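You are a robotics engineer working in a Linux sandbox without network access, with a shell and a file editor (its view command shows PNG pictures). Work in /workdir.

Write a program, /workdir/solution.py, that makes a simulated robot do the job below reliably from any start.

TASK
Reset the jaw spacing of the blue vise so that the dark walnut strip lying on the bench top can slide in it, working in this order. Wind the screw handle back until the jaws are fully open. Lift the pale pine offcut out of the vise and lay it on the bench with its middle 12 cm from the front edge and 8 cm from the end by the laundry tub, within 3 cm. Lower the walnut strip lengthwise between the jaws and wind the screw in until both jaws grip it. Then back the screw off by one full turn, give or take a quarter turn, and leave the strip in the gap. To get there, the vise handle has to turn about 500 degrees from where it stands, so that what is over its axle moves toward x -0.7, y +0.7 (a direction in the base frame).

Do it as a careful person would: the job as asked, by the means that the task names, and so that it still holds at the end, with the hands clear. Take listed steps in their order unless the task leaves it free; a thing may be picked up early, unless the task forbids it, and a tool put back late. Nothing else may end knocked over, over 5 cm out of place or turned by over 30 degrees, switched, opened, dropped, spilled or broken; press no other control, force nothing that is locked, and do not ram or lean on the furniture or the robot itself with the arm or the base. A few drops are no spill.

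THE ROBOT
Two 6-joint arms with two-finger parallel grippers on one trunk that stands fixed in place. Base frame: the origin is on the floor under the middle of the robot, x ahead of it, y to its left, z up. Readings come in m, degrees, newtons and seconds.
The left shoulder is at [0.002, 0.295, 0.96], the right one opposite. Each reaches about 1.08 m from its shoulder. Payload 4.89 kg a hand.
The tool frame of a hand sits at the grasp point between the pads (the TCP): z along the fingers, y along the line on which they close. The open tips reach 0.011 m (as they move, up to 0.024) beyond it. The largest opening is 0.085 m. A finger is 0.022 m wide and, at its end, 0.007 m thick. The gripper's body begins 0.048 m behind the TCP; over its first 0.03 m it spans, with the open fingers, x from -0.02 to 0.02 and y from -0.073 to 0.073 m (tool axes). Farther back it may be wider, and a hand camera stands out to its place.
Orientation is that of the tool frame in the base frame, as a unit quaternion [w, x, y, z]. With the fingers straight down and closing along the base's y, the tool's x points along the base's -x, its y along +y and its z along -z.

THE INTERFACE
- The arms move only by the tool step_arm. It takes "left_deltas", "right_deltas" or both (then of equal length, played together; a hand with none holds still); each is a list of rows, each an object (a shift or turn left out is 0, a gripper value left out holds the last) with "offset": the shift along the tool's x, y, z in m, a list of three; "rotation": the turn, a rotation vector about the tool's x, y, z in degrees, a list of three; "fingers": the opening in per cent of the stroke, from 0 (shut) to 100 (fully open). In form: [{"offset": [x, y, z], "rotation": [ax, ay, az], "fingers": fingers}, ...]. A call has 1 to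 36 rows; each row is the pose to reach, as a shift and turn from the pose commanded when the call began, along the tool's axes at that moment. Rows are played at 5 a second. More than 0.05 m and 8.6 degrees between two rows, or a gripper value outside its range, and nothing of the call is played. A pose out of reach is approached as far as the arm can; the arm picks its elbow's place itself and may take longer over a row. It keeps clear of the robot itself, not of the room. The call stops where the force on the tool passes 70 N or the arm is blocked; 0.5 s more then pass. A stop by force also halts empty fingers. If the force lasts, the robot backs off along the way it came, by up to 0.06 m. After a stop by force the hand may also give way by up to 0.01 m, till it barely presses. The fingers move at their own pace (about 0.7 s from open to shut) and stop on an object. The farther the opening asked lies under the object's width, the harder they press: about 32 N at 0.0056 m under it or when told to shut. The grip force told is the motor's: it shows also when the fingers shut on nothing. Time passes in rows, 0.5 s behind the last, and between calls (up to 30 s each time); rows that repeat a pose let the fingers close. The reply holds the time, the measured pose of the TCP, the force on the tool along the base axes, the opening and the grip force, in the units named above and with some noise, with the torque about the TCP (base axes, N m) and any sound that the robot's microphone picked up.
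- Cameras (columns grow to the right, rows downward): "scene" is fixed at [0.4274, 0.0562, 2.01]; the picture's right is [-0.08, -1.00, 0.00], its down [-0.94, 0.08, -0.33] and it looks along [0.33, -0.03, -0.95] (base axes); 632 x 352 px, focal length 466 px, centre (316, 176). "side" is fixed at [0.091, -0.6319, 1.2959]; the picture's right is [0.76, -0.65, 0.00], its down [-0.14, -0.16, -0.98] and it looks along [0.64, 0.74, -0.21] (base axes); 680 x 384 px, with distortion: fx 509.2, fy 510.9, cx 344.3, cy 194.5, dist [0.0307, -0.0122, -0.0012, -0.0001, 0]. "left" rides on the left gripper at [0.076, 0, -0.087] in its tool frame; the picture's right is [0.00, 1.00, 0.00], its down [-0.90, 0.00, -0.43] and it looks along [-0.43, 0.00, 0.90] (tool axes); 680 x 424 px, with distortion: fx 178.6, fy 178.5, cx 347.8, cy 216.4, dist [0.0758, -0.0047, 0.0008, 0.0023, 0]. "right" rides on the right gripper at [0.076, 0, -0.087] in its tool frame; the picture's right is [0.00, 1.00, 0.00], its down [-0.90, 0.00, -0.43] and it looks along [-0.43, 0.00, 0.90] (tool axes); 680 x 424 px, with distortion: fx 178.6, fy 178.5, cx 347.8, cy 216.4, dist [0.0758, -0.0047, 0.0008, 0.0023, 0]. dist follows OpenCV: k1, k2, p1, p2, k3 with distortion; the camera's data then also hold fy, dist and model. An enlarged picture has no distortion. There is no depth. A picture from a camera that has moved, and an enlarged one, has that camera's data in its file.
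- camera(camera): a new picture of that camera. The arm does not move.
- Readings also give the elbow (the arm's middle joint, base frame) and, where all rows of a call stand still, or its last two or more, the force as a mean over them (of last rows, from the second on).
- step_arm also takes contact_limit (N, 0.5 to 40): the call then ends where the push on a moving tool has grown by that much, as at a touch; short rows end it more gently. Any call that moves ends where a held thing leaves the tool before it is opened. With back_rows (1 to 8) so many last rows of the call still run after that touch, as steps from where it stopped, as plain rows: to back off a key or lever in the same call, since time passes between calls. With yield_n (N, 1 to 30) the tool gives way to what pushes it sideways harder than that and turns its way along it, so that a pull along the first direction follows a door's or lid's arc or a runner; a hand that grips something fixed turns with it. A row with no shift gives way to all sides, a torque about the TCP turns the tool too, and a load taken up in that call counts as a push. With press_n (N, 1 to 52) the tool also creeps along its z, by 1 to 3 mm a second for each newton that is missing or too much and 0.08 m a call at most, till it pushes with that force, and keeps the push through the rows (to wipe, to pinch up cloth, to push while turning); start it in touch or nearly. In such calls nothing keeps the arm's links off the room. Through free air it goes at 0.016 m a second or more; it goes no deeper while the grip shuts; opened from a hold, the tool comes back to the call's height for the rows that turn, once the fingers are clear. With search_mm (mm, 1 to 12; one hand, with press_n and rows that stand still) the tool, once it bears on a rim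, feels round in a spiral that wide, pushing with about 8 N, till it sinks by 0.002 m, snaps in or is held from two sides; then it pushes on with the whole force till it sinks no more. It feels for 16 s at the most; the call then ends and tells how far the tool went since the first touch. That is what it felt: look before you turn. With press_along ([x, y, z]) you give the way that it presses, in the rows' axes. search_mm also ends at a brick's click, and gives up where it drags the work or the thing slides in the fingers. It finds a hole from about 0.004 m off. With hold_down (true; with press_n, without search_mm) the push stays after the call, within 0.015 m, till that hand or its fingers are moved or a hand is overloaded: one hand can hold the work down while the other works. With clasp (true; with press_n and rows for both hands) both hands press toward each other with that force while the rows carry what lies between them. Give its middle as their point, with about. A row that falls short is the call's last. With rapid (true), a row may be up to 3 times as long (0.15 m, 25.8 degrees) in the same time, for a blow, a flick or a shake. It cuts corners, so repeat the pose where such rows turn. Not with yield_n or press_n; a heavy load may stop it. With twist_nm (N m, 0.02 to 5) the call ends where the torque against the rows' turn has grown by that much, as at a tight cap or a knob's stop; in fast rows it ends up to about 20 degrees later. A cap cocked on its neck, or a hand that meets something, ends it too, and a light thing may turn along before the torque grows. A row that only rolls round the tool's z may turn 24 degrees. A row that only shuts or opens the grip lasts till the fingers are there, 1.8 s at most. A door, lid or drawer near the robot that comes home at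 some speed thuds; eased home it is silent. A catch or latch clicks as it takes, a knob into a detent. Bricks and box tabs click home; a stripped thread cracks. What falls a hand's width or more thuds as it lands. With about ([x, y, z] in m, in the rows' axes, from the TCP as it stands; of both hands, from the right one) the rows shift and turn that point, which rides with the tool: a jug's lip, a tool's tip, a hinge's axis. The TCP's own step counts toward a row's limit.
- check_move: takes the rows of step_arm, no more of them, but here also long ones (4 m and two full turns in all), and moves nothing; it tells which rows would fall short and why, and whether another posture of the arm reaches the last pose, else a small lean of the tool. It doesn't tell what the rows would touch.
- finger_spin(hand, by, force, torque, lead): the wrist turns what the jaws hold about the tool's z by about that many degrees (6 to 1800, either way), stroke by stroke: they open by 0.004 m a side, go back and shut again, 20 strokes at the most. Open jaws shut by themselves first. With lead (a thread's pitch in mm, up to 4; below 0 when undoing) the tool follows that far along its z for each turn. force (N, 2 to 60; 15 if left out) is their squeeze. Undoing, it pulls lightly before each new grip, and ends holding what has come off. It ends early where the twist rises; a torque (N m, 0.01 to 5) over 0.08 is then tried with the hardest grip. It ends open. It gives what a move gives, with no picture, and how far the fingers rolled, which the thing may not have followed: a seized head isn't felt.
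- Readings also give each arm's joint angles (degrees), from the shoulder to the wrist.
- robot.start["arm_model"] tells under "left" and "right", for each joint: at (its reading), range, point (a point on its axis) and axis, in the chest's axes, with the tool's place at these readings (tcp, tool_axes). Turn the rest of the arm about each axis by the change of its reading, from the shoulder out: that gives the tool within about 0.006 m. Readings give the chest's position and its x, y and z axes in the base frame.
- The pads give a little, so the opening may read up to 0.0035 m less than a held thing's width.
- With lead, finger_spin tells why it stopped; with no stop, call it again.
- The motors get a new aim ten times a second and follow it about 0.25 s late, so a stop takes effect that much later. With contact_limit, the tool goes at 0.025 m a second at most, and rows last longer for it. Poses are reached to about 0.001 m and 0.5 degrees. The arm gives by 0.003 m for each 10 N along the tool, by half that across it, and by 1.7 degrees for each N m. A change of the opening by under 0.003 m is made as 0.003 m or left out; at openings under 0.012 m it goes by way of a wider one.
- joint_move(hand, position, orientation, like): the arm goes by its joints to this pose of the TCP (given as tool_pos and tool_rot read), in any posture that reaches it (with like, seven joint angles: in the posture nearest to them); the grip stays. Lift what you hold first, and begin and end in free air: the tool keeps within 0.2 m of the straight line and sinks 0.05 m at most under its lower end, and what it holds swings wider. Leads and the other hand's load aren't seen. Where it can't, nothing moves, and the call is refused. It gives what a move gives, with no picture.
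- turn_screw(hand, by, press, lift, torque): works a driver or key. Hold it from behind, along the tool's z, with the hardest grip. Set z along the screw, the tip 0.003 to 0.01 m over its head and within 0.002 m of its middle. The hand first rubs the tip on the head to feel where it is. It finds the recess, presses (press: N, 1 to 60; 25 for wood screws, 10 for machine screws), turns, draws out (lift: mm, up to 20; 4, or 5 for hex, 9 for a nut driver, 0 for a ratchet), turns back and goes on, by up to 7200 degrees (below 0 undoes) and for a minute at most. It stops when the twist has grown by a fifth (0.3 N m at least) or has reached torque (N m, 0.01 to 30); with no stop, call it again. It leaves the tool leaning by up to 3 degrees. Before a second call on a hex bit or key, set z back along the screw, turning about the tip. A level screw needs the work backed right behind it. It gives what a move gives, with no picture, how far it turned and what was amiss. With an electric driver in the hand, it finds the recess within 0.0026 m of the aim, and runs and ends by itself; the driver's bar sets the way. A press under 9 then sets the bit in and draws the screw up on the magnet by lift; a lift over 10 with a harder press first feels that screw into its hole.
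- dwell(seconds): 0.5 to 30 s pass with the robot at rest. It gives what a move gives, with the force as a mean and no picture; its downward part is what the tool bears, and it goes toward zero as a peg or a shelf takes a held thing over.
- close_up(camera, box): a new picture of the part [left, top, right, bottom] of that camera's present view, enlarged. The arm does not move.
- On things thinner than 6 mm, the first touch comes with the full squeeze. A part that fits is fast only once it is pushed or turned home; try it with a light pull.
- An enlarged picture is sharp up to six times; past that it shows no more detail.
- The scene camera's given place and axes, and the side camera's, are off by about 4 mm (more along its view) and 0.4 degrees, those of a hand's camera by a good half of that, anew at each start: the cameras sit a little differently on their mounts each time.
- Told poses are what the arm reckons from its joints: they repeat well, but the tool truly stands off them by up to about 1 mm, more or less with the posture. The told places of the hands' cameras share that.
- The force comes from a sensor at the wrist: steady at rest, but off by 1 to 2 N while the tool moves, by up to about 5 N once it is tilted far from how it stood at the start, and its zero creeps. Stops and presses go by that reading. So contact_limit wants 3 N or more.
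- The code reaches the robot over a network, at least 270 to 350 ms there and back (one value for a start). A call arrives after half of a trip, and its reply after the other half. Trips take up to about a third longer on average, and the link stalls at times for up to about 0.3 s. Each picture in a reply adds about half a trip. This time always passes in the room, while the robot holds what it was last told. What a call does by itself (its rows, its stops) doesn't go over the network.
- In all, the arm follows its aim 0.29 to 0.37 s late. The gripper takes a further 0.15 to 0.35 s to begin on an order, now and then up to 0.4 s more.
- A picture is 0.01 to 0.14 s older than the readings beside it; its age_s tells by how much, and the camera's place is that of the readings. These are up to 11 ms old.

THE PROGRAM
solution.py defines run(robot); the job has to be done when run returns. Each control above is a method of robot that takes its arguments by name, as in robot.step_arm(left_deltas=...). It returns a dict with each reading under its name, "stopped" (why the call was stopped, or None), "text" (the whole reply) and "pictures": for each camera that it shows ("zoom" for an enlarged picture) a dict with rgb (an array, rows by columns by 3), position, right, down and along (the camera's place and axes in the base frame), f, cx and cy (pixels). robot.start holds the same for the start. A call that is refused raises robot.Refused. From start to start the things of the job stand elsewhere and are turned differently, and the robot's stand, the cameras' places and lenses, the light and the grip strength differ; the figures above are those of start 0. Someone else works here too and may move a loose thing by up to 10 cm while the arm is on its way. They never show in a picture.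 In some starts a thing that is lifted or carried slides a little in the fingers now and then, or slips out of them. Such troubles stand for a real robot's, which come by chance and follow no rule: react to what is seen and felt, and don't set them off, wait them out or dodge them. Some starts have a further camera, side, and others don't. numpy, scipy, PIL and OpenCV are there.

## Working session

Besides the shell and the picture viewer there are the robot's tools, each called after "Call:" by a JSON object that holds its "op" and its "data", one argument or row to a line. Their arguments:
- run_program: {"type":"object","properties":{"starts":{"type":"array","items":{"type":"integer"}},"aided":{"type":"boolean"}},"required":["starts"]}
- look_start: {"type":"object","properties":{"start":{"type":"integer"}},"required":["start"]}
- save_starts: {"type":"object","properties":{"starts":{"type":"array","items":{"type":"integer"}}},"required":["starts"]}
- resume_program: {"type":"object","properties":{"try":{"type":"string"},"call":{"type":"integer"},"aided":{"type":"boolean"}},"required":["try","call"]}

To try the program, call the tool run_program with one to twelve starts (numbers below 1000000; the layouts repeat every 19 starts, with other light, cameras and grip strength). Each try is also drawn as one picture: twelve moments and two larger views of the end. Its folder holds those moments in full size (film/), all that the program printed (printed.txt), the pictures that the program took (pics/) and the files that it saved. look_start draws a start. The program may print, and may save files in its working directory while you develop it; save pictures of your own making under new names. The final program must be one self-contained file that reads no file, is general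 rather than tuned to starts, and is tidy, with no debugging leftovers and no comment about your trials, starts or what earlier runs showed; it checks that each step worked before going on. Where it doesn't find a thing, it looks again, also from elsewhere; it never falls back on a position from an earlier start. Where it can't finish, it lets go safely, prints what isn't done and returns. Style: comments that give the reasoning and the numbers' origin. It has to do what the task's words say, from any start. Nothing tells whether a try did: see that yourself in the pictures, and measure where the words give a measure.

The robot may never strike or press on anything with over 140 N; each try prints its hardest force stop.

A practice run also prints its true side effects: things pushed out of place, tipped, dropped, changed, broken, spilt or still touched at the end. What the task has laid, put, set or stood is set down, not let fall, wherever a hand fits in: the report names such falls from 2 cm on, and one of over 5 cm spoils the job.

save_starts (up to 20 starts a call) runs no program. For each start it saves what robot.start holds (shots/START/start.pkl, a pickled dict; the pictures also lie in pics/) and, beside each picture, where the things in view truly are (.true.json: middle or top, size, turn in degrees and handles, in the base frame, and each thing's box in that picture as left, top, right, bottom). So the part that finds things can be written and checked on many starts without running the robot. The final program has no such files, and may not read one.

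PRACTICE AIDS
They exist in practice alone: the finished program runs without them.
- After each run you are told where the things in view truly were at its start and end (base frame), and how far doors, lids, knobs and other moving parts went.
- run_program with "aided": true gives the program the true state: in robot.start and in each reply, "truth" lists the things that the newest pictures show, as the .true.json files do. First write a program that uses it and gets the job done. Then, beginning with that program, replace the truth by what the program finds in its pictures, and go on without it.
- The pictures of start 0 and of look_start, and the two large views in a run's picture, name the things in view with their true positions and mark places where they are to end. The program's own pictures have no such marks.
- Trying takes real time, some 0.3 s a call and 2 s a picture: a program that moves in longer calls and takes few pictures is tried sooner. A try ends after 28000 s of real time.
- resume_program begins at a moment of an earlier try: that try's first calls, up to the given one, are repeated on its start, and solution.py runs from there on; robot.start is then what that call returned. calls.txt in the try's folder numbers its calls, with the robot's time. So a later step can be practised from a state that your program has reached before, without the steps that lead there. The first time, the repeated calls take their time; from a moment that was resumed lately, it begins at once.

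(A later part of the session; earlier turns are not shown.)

```bash
cd /workdir && cat build.sh && wc -l src/*.py && cat src/10_things.py src/20_arm.py
```

```text
#!/bin/sh
# build.sh dev -> with tracing;  build.sh -> the clean program
cd /workdir
cat src/10_things.py src/20_arm.py src/30_vision.py src/35_eyes.py src/40_crank.py src/50_plan.py src/60_job.py > /tmp/all.py
if [ "$1" = dev ]; then cat /tmp/all.py dev/trace.py $2 > solution.py; else grep -v 'self\.log' /tmp/all.py > solution.py; fi
python -c "import ast;ast.parse(open('solution.py').read())" && wc -l solution.py
  261 src/10_things.py
  201 src/20_arm.py
  242 src/30_vision.py
  255 src/35_eyes.py
  105 src/40_crank.py
  240 src/50_plan.py
  411 src/60_job.py
 1715 total
"""Reset the blue vise so that the walnut strip can slide in it.

The right hand works the crank, the left hand moves the wood. Lengths are in m, angles in degrees,
and a pose is a 4 x 4 matrix in the base frame unless its name says otherwise.
"""
import functools
import itertools

import cv2
import numpy as np
from scipy.spatial import ConvexHull
from scipy.spatial.transform import Rotation

X, Y, Z = np.eye(3)


class Trouble(Exception):
    """A step can't be done; the text says why."""


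class Dropped(Exception):
    """The wood has slipped out of the hand."""


# ---------------------------------------------------------------- geometry

def unit(v):
    v = np.asarray(v, float)
    return v / np.linalg.norm(v, axis=-1, keepdims=True)


def wrap(angle):
    return (angle + 180) % 360 - 180


def shift(*xyz):
    pose = np.eye(4)
    pose[:3, 3] = np.ravel(xyz)
    return pose


def turn(axis, angle=1.0):
    """The turn by angle about a unit axis or, without an angle, by a rotation vector."""
    pose = np.eye(4)
    pose[:3, :3] = Rotation.from_rotvec(np.multiply(axis, angle), degrees=True).as_matrix()
    return pose


def moves(rows):
    """A stack of poses from rows of a shift and a rotation vector."""
    rows = np.asarray(rows, float)
    poses = np.tile(np.eye(4), (len(rows), 1, 1))
    poses[:, :3, 3] = rows[:, :3]
    poses[:, :3, :3] = Rotation.from_rotvec(rows[:, 3:], degrees=True).as_matrix()
    return poses


def apply(pose, points):
    """Points (n, 3) carried by one pose or by a stack of them."""
    return np.asarray(points) @ np.swapaxes(pose[..., :3, :3], -1, -2) + pose[..., None, :3, 3]


def between(a, b):
    """The shift and the rotation vector that lead from pose a to pose b, in a's axes."""
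    step = np.linalg.solve(a, b)
    return step[:3, 3], Rotation.from_matrix(step[:3, :3]).as_rotvec(degrees=True)


def heading(pose):
    return np.degrees(np.arctan2(pose[1, 0], pose[0, 0]))


def leaning(lean, camera_ahead):
    """Fingers that close along y and point down, leaning toward +x.

    The hand camera stands out on the tool's +x side: ahead of and above the fingers, or else
    behind and beneath them.
    """
    return turn(Y, 180 - lean) @ turn(Z, 180 * camera_ahead)


def squared(pose, tool):
    """A block's pose once the pads have centred it and turned its sides flat against them."""
    held = np.linalg.solve(tool, pose)
    along, across = unit(held[:3, 0] * [1, 0, 1]), np.sign(held[1, 1]) * Y
    held[:3] = np.transpose([along, across, np.cross(along, across), held[:3, 3] * [1, 0, 1]])
    return tool @ held


def slipped(held, slide, droop):
    """A block's pose in the tool frame once its weight has drawn it down between the pads, and has
    turned it about the middle of what they still hold."""
    pivot = apply(np.linalg.inv(held), [0.008 * Z])[0] + slide / 2 * Z
    return held @ shift(pivot - slide * Z) @ turn(Y, np.copysign(droop, -pivot[0])) @ shift(-pivot)


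def box_distance(points, pose, half):
    beyond = np.abs((points - pose[:3, 3]) @ pose[:3, :3]) - half
    return np.linalg.norm(np.maximum(beyond, 0), axis=-1) + np.minimum(beyond.max(axis=-1), 0)


# ---------------------------------------------------------------- the things

class Solid:
    """A convex body of one colour: its planes, points along its edges, and patches of its skin."""

    def __init__(self, colour, corners, grain=0.01):
        self.colour = colour
        corners = np.array(corners, float)
        hull = ConvexHull(corners)
        self.planes = np.unique(hull.equations.round(7), axis=0)
        edge, tangent, skin, patches = [], [], [], []
        for i, (face, neighbours) in enumerate(zip(hull.simplices, hull.neighbors)):
            normal = hull.equations[i, :3]
            for k, other in enumerate(neighbours):
                if other > i and normal @ hull.equations[other, :3] < 0.9995:
                    a, b = corners[np.delete(face, k)]
                    count = int(np.linalg.norm(b - a) / 0.004) + 1
                    edge += [a + (b - a) * (j + 0.5) / count for j in range(count)]
                    tangent += [unit(b - a)] * count
            a, b, c = corners[face]
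            area = np.linalg.norm(np.cross(b - a, c - a)) / 2
            count = max(round(area / grain ** 2), 1)
            for j in range(count):      # golden-ratio steps spread the patches evenly
                r, s = np.sqrt((j + 0.5) / count), (0.5 + 0.618 * j) % 1
                skin.append(a + r * (b - a) + r * s * (c - b))
                patches.append(normal * area / count)
        self.edge, self.tangent, self.skin, self.patches = map(np.array, (edge, tangent, skin, patches))


def cuboid(xs, ys, zs):
    return list(itertools.product(xs, ys, zs))


def mirrored(*corners):
    return [(side * x, y, z) for x, y, z in corners for side in (-1, 1)]


def rod(radius, a, b):
    axis = unit(np.subtract(b, a))
    return [end + turn(axis, angle)[:3, :3] @ (radius * Z) for end in (a, b) for angle in range(0, 360, 30)]


class Block:
    """A piece of wood. Its frame has x along its length and z toward its upper face."""

    def __init__(self, name, colour, size):
        self.name, self.colour, self.size, self.pose = name, colour, np.array(size), None
        self.missed = []        # the tool poses of grips that failed

    def box(self):
        return self.pose, self.size / 2

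    def solid(self, grain=0.008):
        return Solid(self.colour, cuboid(*[(-half, half) for half in self.size / 2]), grain)

    def settle(self, pose):
        """Take a pose that was seen, relabelling the faces if the block has rolled over."""
        quarters = int(np.argmax([(pose @ turn(X, 90 * k))[2, 2] for k in range(4)]))
        pose = pose @ turn(X, 90 * quarters)
        if quarters % 2:
            self.size = self.size[[0, 2, 1]]
        if self.pose is not None and pose[:3, 0] @ self.pose[:3, 0] < 0:
            pose = pose @ turn(Z, 180)
        self.pose = pose

    def outline(self):
        """Points 2 cm apart on the four long edges, in the block's frame."""
        return np.array(list(itertools.product(np.linspace(-1, 1, 11), (-1, 1), (-1, 1)))) * self.size / 2


class Vise:
    """The vise and its bench. Sizes were triangulated from hand camera pictures.

    The frame sits where the screw's axis meets the fixed jaw's face: x runs along the jaws, to the
    right for someone facing the handle, and y along the screw, into the bench. angle is the knob's
    direction from +x toward +z; the jaws open as it grows.
    """
    PITCH = 0.006           # the jaw's travel in one turn
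    CRANK = 0.060           # from the screw's axis to the knob's
    KNOB_END = 0.120        # from the sliding jaw's face out to the knob's free end
    BENCH = -0.070          # heights over the screw: the bench top,
    FLOOR = 0.030           # the steel slide that work rests on,
    ANVIL = 0.035           # the anvil behind the jaws,
    TOP = 0.080             # and the jaws' top
    SLIDE = 0.024           # half the slide's width

    # Bare steel mirrors the room, so it has no colour to go by; it only hides what is behind it.
    FOOT = Solid('blue', mirrored(*[(x, y, z) for z in (BENCH, -0.054)
                                    for x, y in ((0.067, -0.018), (0.0715, -0.013), (0.0715, 0.126), (0.067, 0.13))]))
    FIXED_JAW = Solid('blue', mirrored((0.05, 0.007, TOP), (0.05, 0.037, TOP), (0.055, 0.007, 0.076),
                                       (0.055, 0.04, 0.076), (0.055, 0.007, 0.02), (0.055, 0.086, 0.02)))
    SLIDING_JAW = Solid('blue', mirrored((0.05, -0.007, TOP), (0.05, -0.0295, TOP), (0.055, -0.007, 0.076),
                                         (0.055, -0.0305, 0.076), (0.055, -0.042, 0.035), (0.055, -0.042, -0.02),
                                         (0.055, -0.007, -0.02), (0.05, -0.042, -0.026), (0.05, -0.007, -0.026)))
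    KNOB = Solid('black', rod(0.0087, (CRANK, -0.071, 0), (CRANK, -KNOB_END, 0)), 0.004)
    FIXED = [FOOT, FIXED_JAW,
             Solid('blue', mirrored((0.038, -0.003, -0.055), (0.038, 0.1, -0.055),
                                    (0.038, -0.003, 0.028), (0.038, 0.125, 0.028))),       # body
             Solid(None, cuboid((-0.057, 0.057), (0, 0.007), (0.058, TOP))),               # jaw plate
             Solid(None, cuboid((-0.035, 0.035), (0.074, 0.131), (0.027, ANVIL)))]         # anvil
    SLIDING = [SLIDING_JAW,
               Solid(None, cuboid((-0.057, 0.057), (-0.007, 0), (0.058, TOP))),            # jaw plate
               Solid(None, cuboid((-SLIDE, SLIDE), (-0.007, 0.06), (-0.012, FLOOR)))]      # slide
    TURNING = [KNOB,
               Solid(None, rod(0.0137, (0, -0.04, 0), (0, -0.079, 0))),                    # hub
               Solid(None, rod(0.0055, (-0.075, -0.066, 0), (0.075, -0.066, 0)))]          # bar

    def __init__(self, frame):
        self.frame, self.gap, self.angle = frame, 0.043, 0.0
        self.front, self.end = -0.06, -0.5      # the bench's edges; generous until they are seen
        self.clutter = []                       # boxes round the tools that lie on the bench

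    def turned_to(self, angle):
        self.gap += (angle - self.angle) / 360 * self.PITCH
        self.angle = angle

    def local(self, pose):
        return np.linalg.solve(self.frame, pose)

    def seats(self, block):
        """Whether the block lies level between the jaws, with its middle well over the slide."""
        local = self.local(block.pose)
        x, y, z = local[:3, 3]
        return (abs(x) < self.SLIDE - 0.004 and -self.gap < y < 0 and abs(local[0, 0]) > 0.99
                and abs(z - self.FLOOR - block.size[2] / 2) < 0.006)

    def parts(self, change=np.zeros(6)):
        """The solids with their poses, after a change of x, y, z, heading, gap and angle."""
        frame = self.frame @ shift(change[:3]) @ turn(Z, change[3])
        jaw = frame @ shift(0, -self.gap - change[4], 0)
        handle = jaw @ turn(Y, -self.angle - change[5])
        return [(pose, solid) for pose, solids in ((frame, self.FIXED), (jaw, self.SLIDING), (handle, self.TURNING))
                for solid in solids]

    def correct(self, change):
        self.frame = self.frame @ shift(change[:3]) @ turn(Z, change[3])
        self.gap, self.angle = self.gap + change[4], self.angle + change[5]

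    def bench_points(self, xs, ys):
        """A grid of points on the bench top, with one row for each y."""
        return apply(self.frame, np.stack(np.meshgrid(xs, ys, self.BENCH), -1)[:, :, 0])

    def boxes(self):
        """What hands and wood have to stay clear of, as (pose, half size)."""
        gap, bench = self.gap, self.BENCH
        spans = [
            ((self.end, 2.0), (self.front, 0.7), (-1.0, bench)),            # bench
            ((-1.0, 2.0), (self.front + 0.6, 1.0), (-1.0, 1.0)),            # wall
            ((-0.2, 2.0), (self.front + 0.42, 1.0), (bench + 0.4, 1.0)),    # what hangs on it
            ((-0.08, 0.08), (-0.025, 0.135), (bench, bench + 0.025)),       # foot
            ((-0.04, 0.04), (0.0, 0.135), (bench, self.ANVIL)),             # body and anvil
            ((-0.056, 0.056), (0.0, 0.088), (0.0, 0.04)),                   # the fixed jaw's sloping back,
            ((-0.056, 0.056), (0.0, 0.07), (0.0, 0.06)),                    # in two steps
            ((-0.056, 0.056), (0.0, 0.04), (0.0, self.TOP)),                # fixed jaw
            ((-0.056, 0.056), (-gap - 0.05, -gap), (-0.022, self.TOP)),     # sliding jaw
            ((-0.025, 0.025), (-gap, 0.0), (-0.01, self.FLOOR)),            # slide
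            ((-0.078, 0.078), (-gap - self.KNOB_END - 0.004, -gap - 0.05), (-0.078, 0.078)),    # handle's sweep
        ]
        return [(self.frame @ shift(np.mean(s, axis=1)), np.ptp(s, axis=1) / 2) for s in spans]


# ---------------------------------------------------------------- the arms

STROKE = 0.085          # the fingers' largest opening
REACH_SPARE = 0.006     # kept short of a straight elbow, where the arm tracks badly
ROLL_SPARE = 5          # kept short of a joint's end


def hand_spheres(opening):
    """The hand as spheres (x, y, z, radius) in the tool frame, from its data sheet and pictures."""
    tip = 0.024 - 0.013 * (min(opening, 0.04) / STROKE) ** 2     # the tips advance as they shut
    spheres = [(0, 0, -0.075, 0.03), (0.082, 0, -0.099, 0.025), (0.05, 0, -0.105, 0.015),
               (-0.042, 0, -0.09, 0.025)] + [(0, 0, z, 0.04) for z in (-0.11, -0.15, -0.19)]
    for side in (-1, 1):
        pad = side * opening / 2
        spheres += [(x, pad + side * 0.004, z, 0.004) for x in (-0.007, 0.007) for z in (tip - 0.004, 0.004)]
        spheres += [(0, pad + side * 0.011, -0.012, 0.011), (0, pad + side * 0.018, -0.036, 0.016),
                    (0, side * 0.053, -0.065, 0.02)]
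    return np.array(spheres)


def hand_hulls(opening):
    """The corners of the convex pieces of the hand that its own camera sees, in the tool frame."""
    pad, tip = opening / 2, 0.024 - 0.013 * (opening / STROKE) ** 2
    side = [cuboid((-0.012, 0.012), (pad - 0.001, pad + 0.009), (tip - 0.04, tip + 0.001)),
            cuboid((-0.015, 0.015), (pad + 0.002,), (tip - 0.036,))
            + cuboid((-0.015, 0.015), (pad + 0.03,), (tip - 0.05,)) + cuboid((-0.015, 0.015), (0.03, 0.078), (-0.08,)),
            cuboid((-0.02, 0.02), (pad - 0.002, pad + 0.014), (tip - 0.05,)) + cuboid((-0.02, 0.02), (0.006, 0.03), (-0.085,))]
    palm = cuboid((-0.02, 0.02), (-0.02, 0.02), (-0.056, -0.09))
    return [np.multiply(piece, (1, y, 1)) for piece in side for y in (-1, 1)] + [np.array(palm)]


class Arm:
    """One arm: its kinematics, ways through the room, and the calls that move it."""

    def __init__(self, robot, side):
        self.robot, self.side = robot, side
        model = robot.start['arm_model'][side]
        point, axis = np.array(model['point']), np.array(model['axis'])
        self.base = np.array(robot.start['chest position']) + point[0]
        self.sense = axis[0][2]                 # the two arms mirror each other
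        self.upper = np.linalg.norm(np.cross(point[3] - point[1], axis[1]))
        self.fore = np.linalg.norm(np.cross(point[4] - point[3], axis[1]))
        self.offset = (point[5] - point[0]) @ axis[1]
        self.link = abs((point[6] - point[5]) @ axis[5])
        self.hand = abs((model['tcp'] - point[5]) @ axis[6])
        self.range = np.array(model['range'])[[0, 1, 4, 6]]
        self.read(robot.start)
        self.aim = self.pose

    def read(self, reply):
        w, x, y, z = reply[self.side + '_tool_rot']
        self.pose = shift(reply[self.side + '_tool_pos'])
        self.pose[:3, :3] = Rotation.from_quat([x, y, z, w]).as_matrix()
        self.width = reply[self.side + '_width']
        self.roll = reply[self.side + '_joint angles'][-1]
        self.force = np.array(reply[self.side + '_wrist_force'])

    # -- kinematics

    def solve(self, poses):
        """For a stack of poses, with the elbow up: spare reach, last joint, whether all joints are
        in range, and the centres of spheres of 0.055 m that cover wrist and forearm."""
        z = poses[:, :3, 2]
        wrist = poses[:, :3, 3] - self.hand * z - self.base
        radius = np.maximum(np.hypot(wrist[:, 0], wrist[:, 1]), 0.2)
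        pan = np.arctan2(wrist[:, 1], wrist[:, 0]) - np.arcsin(self.offset / radius)
        out = np.c_[np.cos(pan), np.sin(pan), 0 * pan]
        across = np.cross(Z, out)
        link = unit(np.cross(z, across))
        knee = wrist - self.link * link
        ahead, up = (knee * out).sum(1), knee[:, 2]
        span = np.hypot(ahead, up)
        bend = np.arccos(np.clip((span ** 2 - self.upper ** 2 - self.fore ** 2)
                                 / (2 * self.upper * self.fore), -1, 1))
        lift = np.arctan2(ahead, up) - np.arctan2(self.fore * np.sin(bend), self.upper + self.fore * np.cos(bend))
        pitch = lift + bend + np.pi / 2 - np.arctan2((link * out).sum(1), link[:, 2])
        x = poses[:, :3, 0]
        roll = self.sense * np.arctan2((np.cross(x, link) * z).sum(1), -(link * x).sum(1))
        joints = np.degrees(np.c_[self.sense * pan, lift, pitch, roll])
        fits = ((joints > self.range[:, 0] + ROLL_SPARE) & (joints < self.range[:, 1] - ROLL_SPARE)).all(1)
        fits &= np.abs((z * across).sum(1)) < 0.97      # 14 degrees from the wrist's singular line
        elbow = self.upper * (np.sin(lift)[:, None] * out + np.cos(lift)[:, None] * Z)
        fore_end = knee - self.offset * across
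        body = [wrist - 0.01 * z, knee - 0.01 * link, (knee + fore_end) / 2]
        body += [fore_end + t * (elbow - fore_end) for t in (0, 0.25, 0.5)]
        return self.upper + self.fore - span, joints[:, 3], fits, np.stack(body, 1) + self.base

    def with_roll(self, pose, roll):
        """The pose turned about its z until the last joint reads roll."""
        return pose @ turn(Z, self.sense * (roll - self.solve(pose[None])[1][0]))

    def in_reach(self, pose):
        """The pose, drawn toward the shoulder as far as the reach demands."""
        for _ in range(4):
            lack = REACH_SPARE + 0.009 - self.solve(pose[None])[0][0]      # more than any plan's margin
            if lack <= 0:
                break
            pose = shift(unit((self.base - pose[:3, 3]) * [1, 1, 0]) * lack * 1.1) @ pose
        return pose

    def clearance(self, poses, boxes, opening):
        """For each pose, the room between the boxes and the arm; -1 for a pose that it can't take."""
        poses = np.asarray(poses)
        spare, _, fits, body = self.solve(poses)
        spheres = hand_spheres(opening)
        able = fits & (spare >= REACH_SPARE)
        points = np.concatenate([apply(poses[able], spheres[:, :3]), body[able]], axis=1)
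        radii = np.r_[spheres[:, 3], np.full(body.shape[1], 0.055)]
        room = np.full(len(poses), -1.0)
        room[able] = np.min([(box_distance(points, *box) - radii).min(1) for box in boxes], axis=0)
        return room

    def steady(self, way):
        """Whether a way keeps off the last joint's end, where the wrist would have to spin round."""
        return np.abs(np.diff(self.solve(np.array(way))[1])).max(initial=0) < 90

    # -- ways: lists of poses, one for each row

    @staticmethod
    def line(a, b, step=0.02, twist=5):
        offset, spin = between(a, b)
        count = int(max(np.linalg.norm(offset) / step, np.linalg.norm(spin) / twist)) + 1
        return [a @ shift(offset * t) @ turn(spin * t) for t in np.arange(1, count + 1) / count]

    def sweep(self, a, b):
        """A straight way on which the last joint goes evenly from its first to its last angle,
        the long way round if its end lies in the short one."""
        first, last = self.solve(np.array([a, b]))[1]
        axis = np.cross(a[:3, 2], b[:3, 2])
        tilt = np.degrees(np.arctan2(np.linalg.norm(axis), a[:3, 2] @ b[:3, 2]))
        axis = axis / max(np.linalg.norm(axis), 1e-9)
        offset = b[:3, 3] - a[:3, 3]
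        for count in itertools.count(int(max(np.linalg.norm(offset) / 0.035, abs(last - first) / 8, tilt / 8)) + 1, 2):
            way = [a]
            for t in np.arange(1, count + 1) / count:
                pose = turn(axis, tilt * t) @ a
                pose[:3, 3] = a[:3, 3] + offset * t
                way.append(self.with_roll(self.in_reach(pose), first + (last - first) * t))
            steps = [between(p, q) for p, q in zip(way, way[1:])]
            if all(np.linalg.norm(s) < 0.045 and np.linalg.norm(r) < 8.2 for s, r in steps) or count > 150:
                return way[1:]

    def route(self, goal, boxes, opening):
        """A way for the empty hand: straight if that is clear, else up, across and down."""
        start = self.pose
        ends = self.clearance([start, goal], boxes, opening)
        if ends[1] < 0:
            return None
        room = min(0.02, 0.6 * ends[1], 0.6 * ends[0] if ends[0] > 0 else -1)
        for rise in (0, 0.05, 0.1, 0.15, 0.2):
            height = min(start[2, 3], goal[2, 3]) + rise
            stops = [self.in_reach(shift(0, 0, max(height - p[2, 3], 0)) @ p) for p in (start, goal)]
            way = self.sweep(start, stops[0]) + self.sweep(*stops) + self.sweep(stops[1], goal)
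            free = self.clearance(way, boxes, opening)
            # A hand that starts in touch with something has four rows to get away from it.
            if free[4:].min(initial=1) >= (room if room > 0 else min(0.01, 0.6 * ends[1])) and free[:4].min() >= room:
                return way
        return None

    # -- calls

    def play(self, way, opening=None, loaded=False, **options):
        """Run through the poses; returns why the robot stopped early, or None.

        Rows count from the commanded pose. In free air the measured pose stands in for it, which
        also takes out any drift. Under load the two differ by the arm's give, and the command is kept.
        """
        stops, way = [self.aim if loaded else self.pose] + list(way), []
        for a, b in zip(stops, stops[1:]):          # split what is too much for one row
            offset, spin = between(a, b)
            only_rolls = np.abs(np.r_[offset, spin[:2]]).max() < 1e-6
            way += self.line(a, b, 0.048, 23 if only_rolls else 8.4)
        for first in range(0, len(way), 20):        # 20 rows turn by less than 180 degrees
            origin = self.aim if first else stops[0]
            rows = []
            for pose in way[first:first + 20]:
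                offset, spin = between(origin, pose)
                rows.append({'offset': offset.tolist(), 'rotation': spin.tolist()})
                if opening is not None:
                    rows[-1]['fingers'] = 100 * opening / STROKE
            reply = self.robot.step_arm(**{self.side + '_deltas': rows}, **options)
            self.read(reply)
            self.aim = self.pose if reply['stopped'] else way[first:first + 20][-1]
            if reply['stopped']:
                return reply['stopped']
        return None

    def fingers(self, opening):
        self.play([self.aim] * 2, opening, loaded=True)

    def travel(self, goal, boxes, opening):
        """Take the empty hand to goal; False if there is no clear way."""
        way = self.route(goal, boxes, opening)
        if way is None:
            return False
        stop = self.play(way + [goal], opening)
        if stop:
            raise Trouble(f'the {self.side} arm met something on its way ({stop})')
        return True
```

```bash
cd /workdir && cat src/30_vision.py
```

```text
# ---------------------------------------------------------------- pictures

def ramp(x, zero, one):
    return np.clip((x - zero) / (one - zero), 0, 1)


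def white_balance(rgb):
    """The gains for red, green and blue that undo a camera's colour cast.

    At the start every camera looks down, so the commonest colour in the brighter half of its picture
    is the concrete floor's: a grey with 4 % too little blue. Strong tints, as of wood, count less.
    """
    pixels = cv2.GaussianBlur(rgb.astype(np.float32) + 1, (0, 0), 1.5).reshape(-1, 3)
    pixels = pixels[(pixels[:, 1] >= np.median(pixels[:, 1])) & (pixels.max(1) < 250)]
    tints, bins = np.log(pixels[:, ::2] / pixels[:, 1:2]), np.linspace(-0.5, 0.5, 201)
    counts = np.histogram2d(*tints.T, bins, weights=np.exp(-(tints ** 2).sum(1) / 0.35 ** 2))[0]
    red, blue = bins[list(cv2.minMaxLoc(cv2.GaussianBlur(counts, (0, 0), 4))[3])][::-1] + 0.0025
    return np.exp([-red, 0, -blue - 0.04]).astype(np.float32)


class Camera:
    """What is learned about one camera: its gains, the hue that the bench still has with them, and how
    it truly sits on its mount (a shift and a rotation vector in its own axes: right, down and along)."""

    def __init__(self, picture, shift_error, turn_error):
        self.gains, self.cast = white_balance(picture['rgb']), 0.0
        self.slack = np.r_[np.multiply([0.7, 0.7, 1.7], shift_error), [0.7 * turn_error] * 3]   # more along the view
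        self.mount = np.zeros(6)


class View:
    """One picture, with its camera's place."""

    def __init__(self, picture, camera, arm=None):
        self.camera = camera
        self.rgb = picture['rgb'] * camera.gains
        self.told = np.eye(4)
        self.told[:3] = np.transpose([picture[key] for key in ('right', 'down', 'along', 'position')])
        self.focal = np.array([picture['f'], picture.get('fy', picture['f'])])
        self.centre = np.array([picture['cx'], picture['cy']]) - 0.5        # counted from pixel centres
        self.lens = np.array(picture.get('dist', np.zeros(5)), float)
        logs = np.log(cv2.GaussianBlur(self.rgb, (0, 0), 0.7) + 8)          # the 8 tames the grain in the dark
        self.red, self.yellow, self.light = logs[..., 0] - logs[..., 1], logs[..., 1] - logs[..., 2], logs[..., 1]
        self.free = np.ones(self.light.shape, np.float32)                   # 0 where the camera's own hand is
        if arm is not None:
            for corners in hand_hulls(arm.width):
                outline = cv2.convexHull(self.project(apply(arm.pose, corners), self.told).astype(np.int32))
                cv2.fillConvexPoly(self.free, outline, 0)

    @property
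    def pose(self):
        return self.told @ shift(self.camera.mount[:3]) @ turn(self.camera.mount[3:])

    def trim(self, seemed, truly):
        """Turn the camera on its mount until what seemed to be at one point lies at the other."""
        self.camera.mount[3:] += np.degrees(np.cross(*unit(apply(np.linalg.inv(self.pose), [seemed, truly]))))

    def project(self, points, pose=None):
        pose = self.pose if pose is None else pose
        local = (points - pose[:3, 3]) @ pose[:3, :3]
        depth = np.maximum(local[..., 2], 1e-3)
        x, y = local[..., 0] / depth, local[..., 1] / depth
        k1, k2, p1, p2, k3 = self.lens
        r2 = np.minimum(x * x + y * y, 8)       # far outside the picture the polynomial would fold back
        scale = 1 + r2 * (k1 + r2 * (k2 + r2 * k3)) + 2 * np.clip(p1 * y + p2 * x, -0.05, 0.05)
        return np.clip(np.stack([x * scale + p2 * r2, y * scale + p1 * r2], -1), -20, 20) * self.focal + self.centre

    def on_plane(self, pixels, height):
        """The points at these heights that the pixels show."""
        matrix = np.array([[self.focal[0], 0, self.centre[0]], [0, self.focal[1], self.centre[1]], [0, 0, 1]])
        flat = cv2.undistortPoints(np.asarray(pixels, float)[:, None], matrix, self.lens)[:, 0]
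        pose = self.pose
        rays = np.c_[flat, np.ones(len(flat))] @ pose[:3, :3].T
        return pose[:3, 3] + rays * ((height - pose[2, 3]) / np.minimum(rays[:, 2], -0.05))[:, None]

    @staticmethod
    def sample(image, pixels):
        """The image's values at a two-dimensional array of pixels; 0 outside it."""
        return cv2.remap(image, pixels.astype(np.float32), None, cv2.INTER_LINEAR)

    def hue(self):
        """Tells the three woods apart in light, shade and gloss alike: the bench has red and yellow
        as 0.72 to 1 and so reads 0, walnut reads about +0.12 and pine -0.09."""
        return self.red - 0.72 * self.yellow - self.camera.cast

    def colour(self, name):
        """How much each pixel has that colour, from 0 to 1."""
        if name == 'blue':
            share = ramp(-self.red - self.yellow, 0.12, 0.45)
        elif name == 'black':
            darker = np.percentile(self.light, 90) - self.light     # the exposure differs between cameras
            share = ramp(darker, 0.55, 0.85) * ramp(np.abs(self.red + self.yellow), 0.4, 0.2)
        elif name == 'pine':
            share = ramp(self.hue(), -0.02, -0.07) * ramp(self.yellow, 0.15, 0.25)
        elif name == 'walnut':      # red and orange paint lie beyond it
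            share = (ramp(self.hue(), 0.03, 0.09) * ramp(self.hue(), 0.35, 0.25)
                     * ramp(self.yellow, 0.05, 0.12) * ramp(self.yellow, 0.65, 0.55))
        else:                       # any wood
            share = ramp(self.yellow, 0.16, 0.28) * ramp(self.yellow, 0.7, 0.6) * ramp(self.hue(), 0.35, 0.25)
        return share.astype(np.float32)

    def votes(self, name):
        """+1 where a pixel has the colour and -1 where it hasn't. The hand says nothing. What is not
        wood says little against a block, which may go on behind the vise or an arm."""
        against = 0.3 + 0.7 * self.colour('wood') if name in ('pine', 'walnut') else 1
        return ((1 + against) * self.colour(name) - against) * self.free

    def cover(self, votes, poses, solid):
        """For each of many poses, the sum of the votes of all pixels that the solid would cover."""
        pose = self.pose
        eye = np.einsum('nji,nj->ni', poses[:, :3, :3], pose[:3, 3] - poses[:, :3, 3])
        rays = eye[:, None] - solid.skin
        pixels = np.maximum((rays * solid.patches).sum(-1), 0) / (rays ** 2).sum(-1) ** 1.5 * self.focal.prod()
        return (pixels * self.sample(votes, self.project(apply(poses, solid.skin), pose))).sum(1)

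    def filled(self, part, screens):
        """How many pixels of a part should be in sight, and how many of those have its colour."""
        pose, solid = part
        eye, points = self.pose[:3, 3], apply(pose, solid.skin)
        far = np.linalg.norm(points - eye, axis=1)
        area = np.maximum(((eye - points) * (solid.patches @ pose[:3, :3].T)).sum(1), 0) / far ** 3 * self.focal.prod()
        pixels = self.project(points)[None]
        area *= self.sample(self.free, pixels)[0] * (first_hit(eye, points, screens)[0] > far - 0.003)
        return area.sum(), area @ self.sample(self.colour(solid.colour), pixels)[0]

    def marks(self, parts, screens, reach):
        """Looks for the outline of the parts, within reach of where they should be.

        Parts and screens are (pose, solid); screens only hide. Points on the parts' edges count where
        one side shows one of the colours and the other doesn't. Across each of them the picture is
        searched for the sharpest step at which that colour ends the right way round. Returns each
        point's part, its place in the part, the direction across, how far along that direction the step
        lies (pixels), and a weight.
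        """
        eye = self.pose[:3, 3]
        part = np.concatenate([np.full(len(solid.edge), i) for i, (_, solid) in enumerate(parts)])
        local = np.concatenate([solid.edge for _, solid in parts])
        points = np.concatenate([apply(pose, solid.edge) for pose, solid in parts])
        along = np.concatenate([solid.tangent @ pose[:3, :3].T for pose, solid in parts])
        aside = np.cross(along, unit(points - eye))
        far = np.linalg.norm(points - eye, axis=1)
        sides = [first_hit(eye, points + s * 1e-4 * aside, list(parts) + list(screens)) for s in (-1, 1)]
        seen = (np.minimum(sides[0][0], sides[1][0]) > far - 0.003) & (np.linalg.norm(aside, axis=1) > 0.3)
        pixel = self.project(points)
        tangent = unit(self.project(points + 1e-4 * along) - pixel + 1e-9)
        across = tangent[:, ::-1] * [1, -1]
        across *= np.sign(((self.project(points + 1e-4 * aside) - pixel) * across).sum(1))[:, None]
        seen &= self.sample(self.free, pixel[:, None] + across[:, None] * [[-2], [0], [2]]).min(1) > 0.9
        found = []
        for name in sorted({solid.colour for _, solid in parts} - {None}):
            inner = (sides[0][1] == name).astype(int) - (sides[1][1] == name)
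            use = np.flatnonzero(seen & (inner != 0))
            seen[use] = False
            if len(use):
                outward = across[use] * inner[use, None]
                span = np.clip(reach * self.focal[0] / far[use], 1.5, 25)
                step, weight = self.steps(name, pixel[use], outward, span)
                found.append((part[use], local[use], outward, (outward * pixel[use]).sum(1) + step, weight))
        if not found:
            return part[:0], local[:0], across[:0], far[:0], far[:0]
        return [np.concatenate(column) for column in zip(*found)]

    def steps(self, name, pixel, outward, span):
        offsets = np.arange(-np.ceil(span.max()) - 2, np.ceil(span.max()) + 2.1, 0.5)
        line = pixel[:, None] + offsets[:, None] * outward[:, None]
        beside = outward[:, None, ::-1] * [1, -1]
        rgb, colour = (np.mean([self.sample(image, line + k * beside) for k in (-1, 0, 1)], axis=0)
                       for image in (self.rgb, self.colour(name)))
        slope = np.linalg.norm(rgb[:, 5:-3] - rgb[:, 3:-5], axis=-1)
        ending = ramp(colour[:, :-8] - colour[:, 8:], 0, 0.5) * self.sample(self.free, line)[:, 8:]
        offsets = offsets[4:-4]
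        left, middle, right = slope[:, :-2], slope[:, 1:-1], slope[:, 2:]
        peak = (middle >= left) & (middle > right)
        # Sharpness counts little past 15 grey levels a pixel, or any highlight would outshine the outline.
        strength = peak * ending[:, 1:-1] * middle / (middle + 15)
        best = np.argmax(strength * np.exp(-0.7 * (offsets[1:-1] / span[:, None]) ** 2)
                         * (np.abs(offsets[1:-1]) <= span[:, None]), axis=1)
        left, middle, right, strength = (a[np.arange(len(best)), best] for a in (left, middle, right, strength))
        vertex = 0.25 * (left - right) / np.minimum(left + right - 2 * middle, -1e-6)
        step = offsets[1:-1][best] + np.clip(vertex, -0.25, 0.25)
        return step, ramp(strength, 0.05, 0.3) * (np.abs(step) <= span + 0.25)


def first_hit(eye, points, parts):
    """How far the rays from eye through the points go before they meet a part, and its colour."""
    rays = unit(points - eye)
    depth, colour = np.full(len(rays), np.inf), np.full(len(rays), None)
    for pose, solid in parts:
        normals = solid.planes[:, :3] @ pose[:3, :3].T
        height = normals @ (eye - pose[:3, 3]) + solid.planes[:, 3]
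        rate = rays @ normals.T
        meet = -height / np.where(np.abs(rate) < 1e-12, 1e-12, rate)
        enter = np.where(rate < 0, meet, 0).max(1)
        nearer = (enter < np.where(rate >= 0, meet, np.inf).min(1)) & (enter < depth)
        depth[nearer], colour[nearer] = enter[nearer], solid.colour
    return depth, colour


def search(score, seeds, spread, rounds=12):
    """The parameters with the highest score: the best tenth of a crowd is scattered anew, ever less."""
    random = np.random.default_rng(0)
    crowd = np.asarray(seeds, float)
    for k in range(rounds):
        elite = crowd[np.argsort(-score(crowd))[:60]]
        crowd = np.repeat(elite, 10, axis=0)
        crowd[1:] += random.normal(size=crowd[1:].shape) * np.multiply(spread, 0.8 ** k)
    scores = score(crowd)
    return crowd[np.argmax(scores)], scores.max()


def fit(views, model, slack, reaches, screens=(), cameras=()):
    """Moves a model until its outline lies on the pictures' edges.

    model(x) gives the parts for the corrections x, and slack is how large these are likely to be.
    The mounts of the cameras given are corrected as well. Returns x and the share of the outline
    that was found within a pixel and a half.
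    """
    count = len(slack)
    slack = np.maximum(np.concatenate([slack] + [camera.slack for camera in cameras]), 1e-7)
    x = np.concatenate([np.zeros(count)] + [camera.mount for camera in cameras])

    def misses(x):
        for i, camera in enumerate(cameras):
            camera.mount = x[count + 6 * i:count + 6 * i + 6]
        poses = np.array([pose for pose, _ in model(x[:count])])
        return np.concatenate([(view.project(apply(poses[part], local[:, None])[:, 0]) * across).sum(1) - step
                               for view, (part, local, across, step, _) in zip(views, marks)])

    for reach in reaches:
        marks = [view.marks(model(x[:count]), screens, reach) for view in views]
        found = np.concatenate([mark[4] for mark in marks])
        # Neighbouring marks share their errors, so a picture counts as 40 independent ones at most.
        weight = np.concatenate([mark[4] * 40 / max(len(mark[4]), 40) for mark in marks])
        for scale in np.array([4, 2, 1, 1]) * max(0.6, reach / 0.004):      # pixels; larger misses fade out
            miss = misses(x)
            slope = np.transpose([misses(x + 0.01 * step) - miss for step in np.diag(slack)]) / 0.01
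            trust = weight / (1 + (miss / scale) ** 2) ** 2
            normal = slope.T @ (slope * trust[:, None]) + np.eye(len(x))
            x = x - slack * np.linalg.solve(normal, slope.T @ (trust * miss) + x / slack)
        agreed = (np.abs(misses(x)) < 1.5) & (found > 0.3)
    return x[:count], agreed.sum() / max(len(agreed), 20)
```

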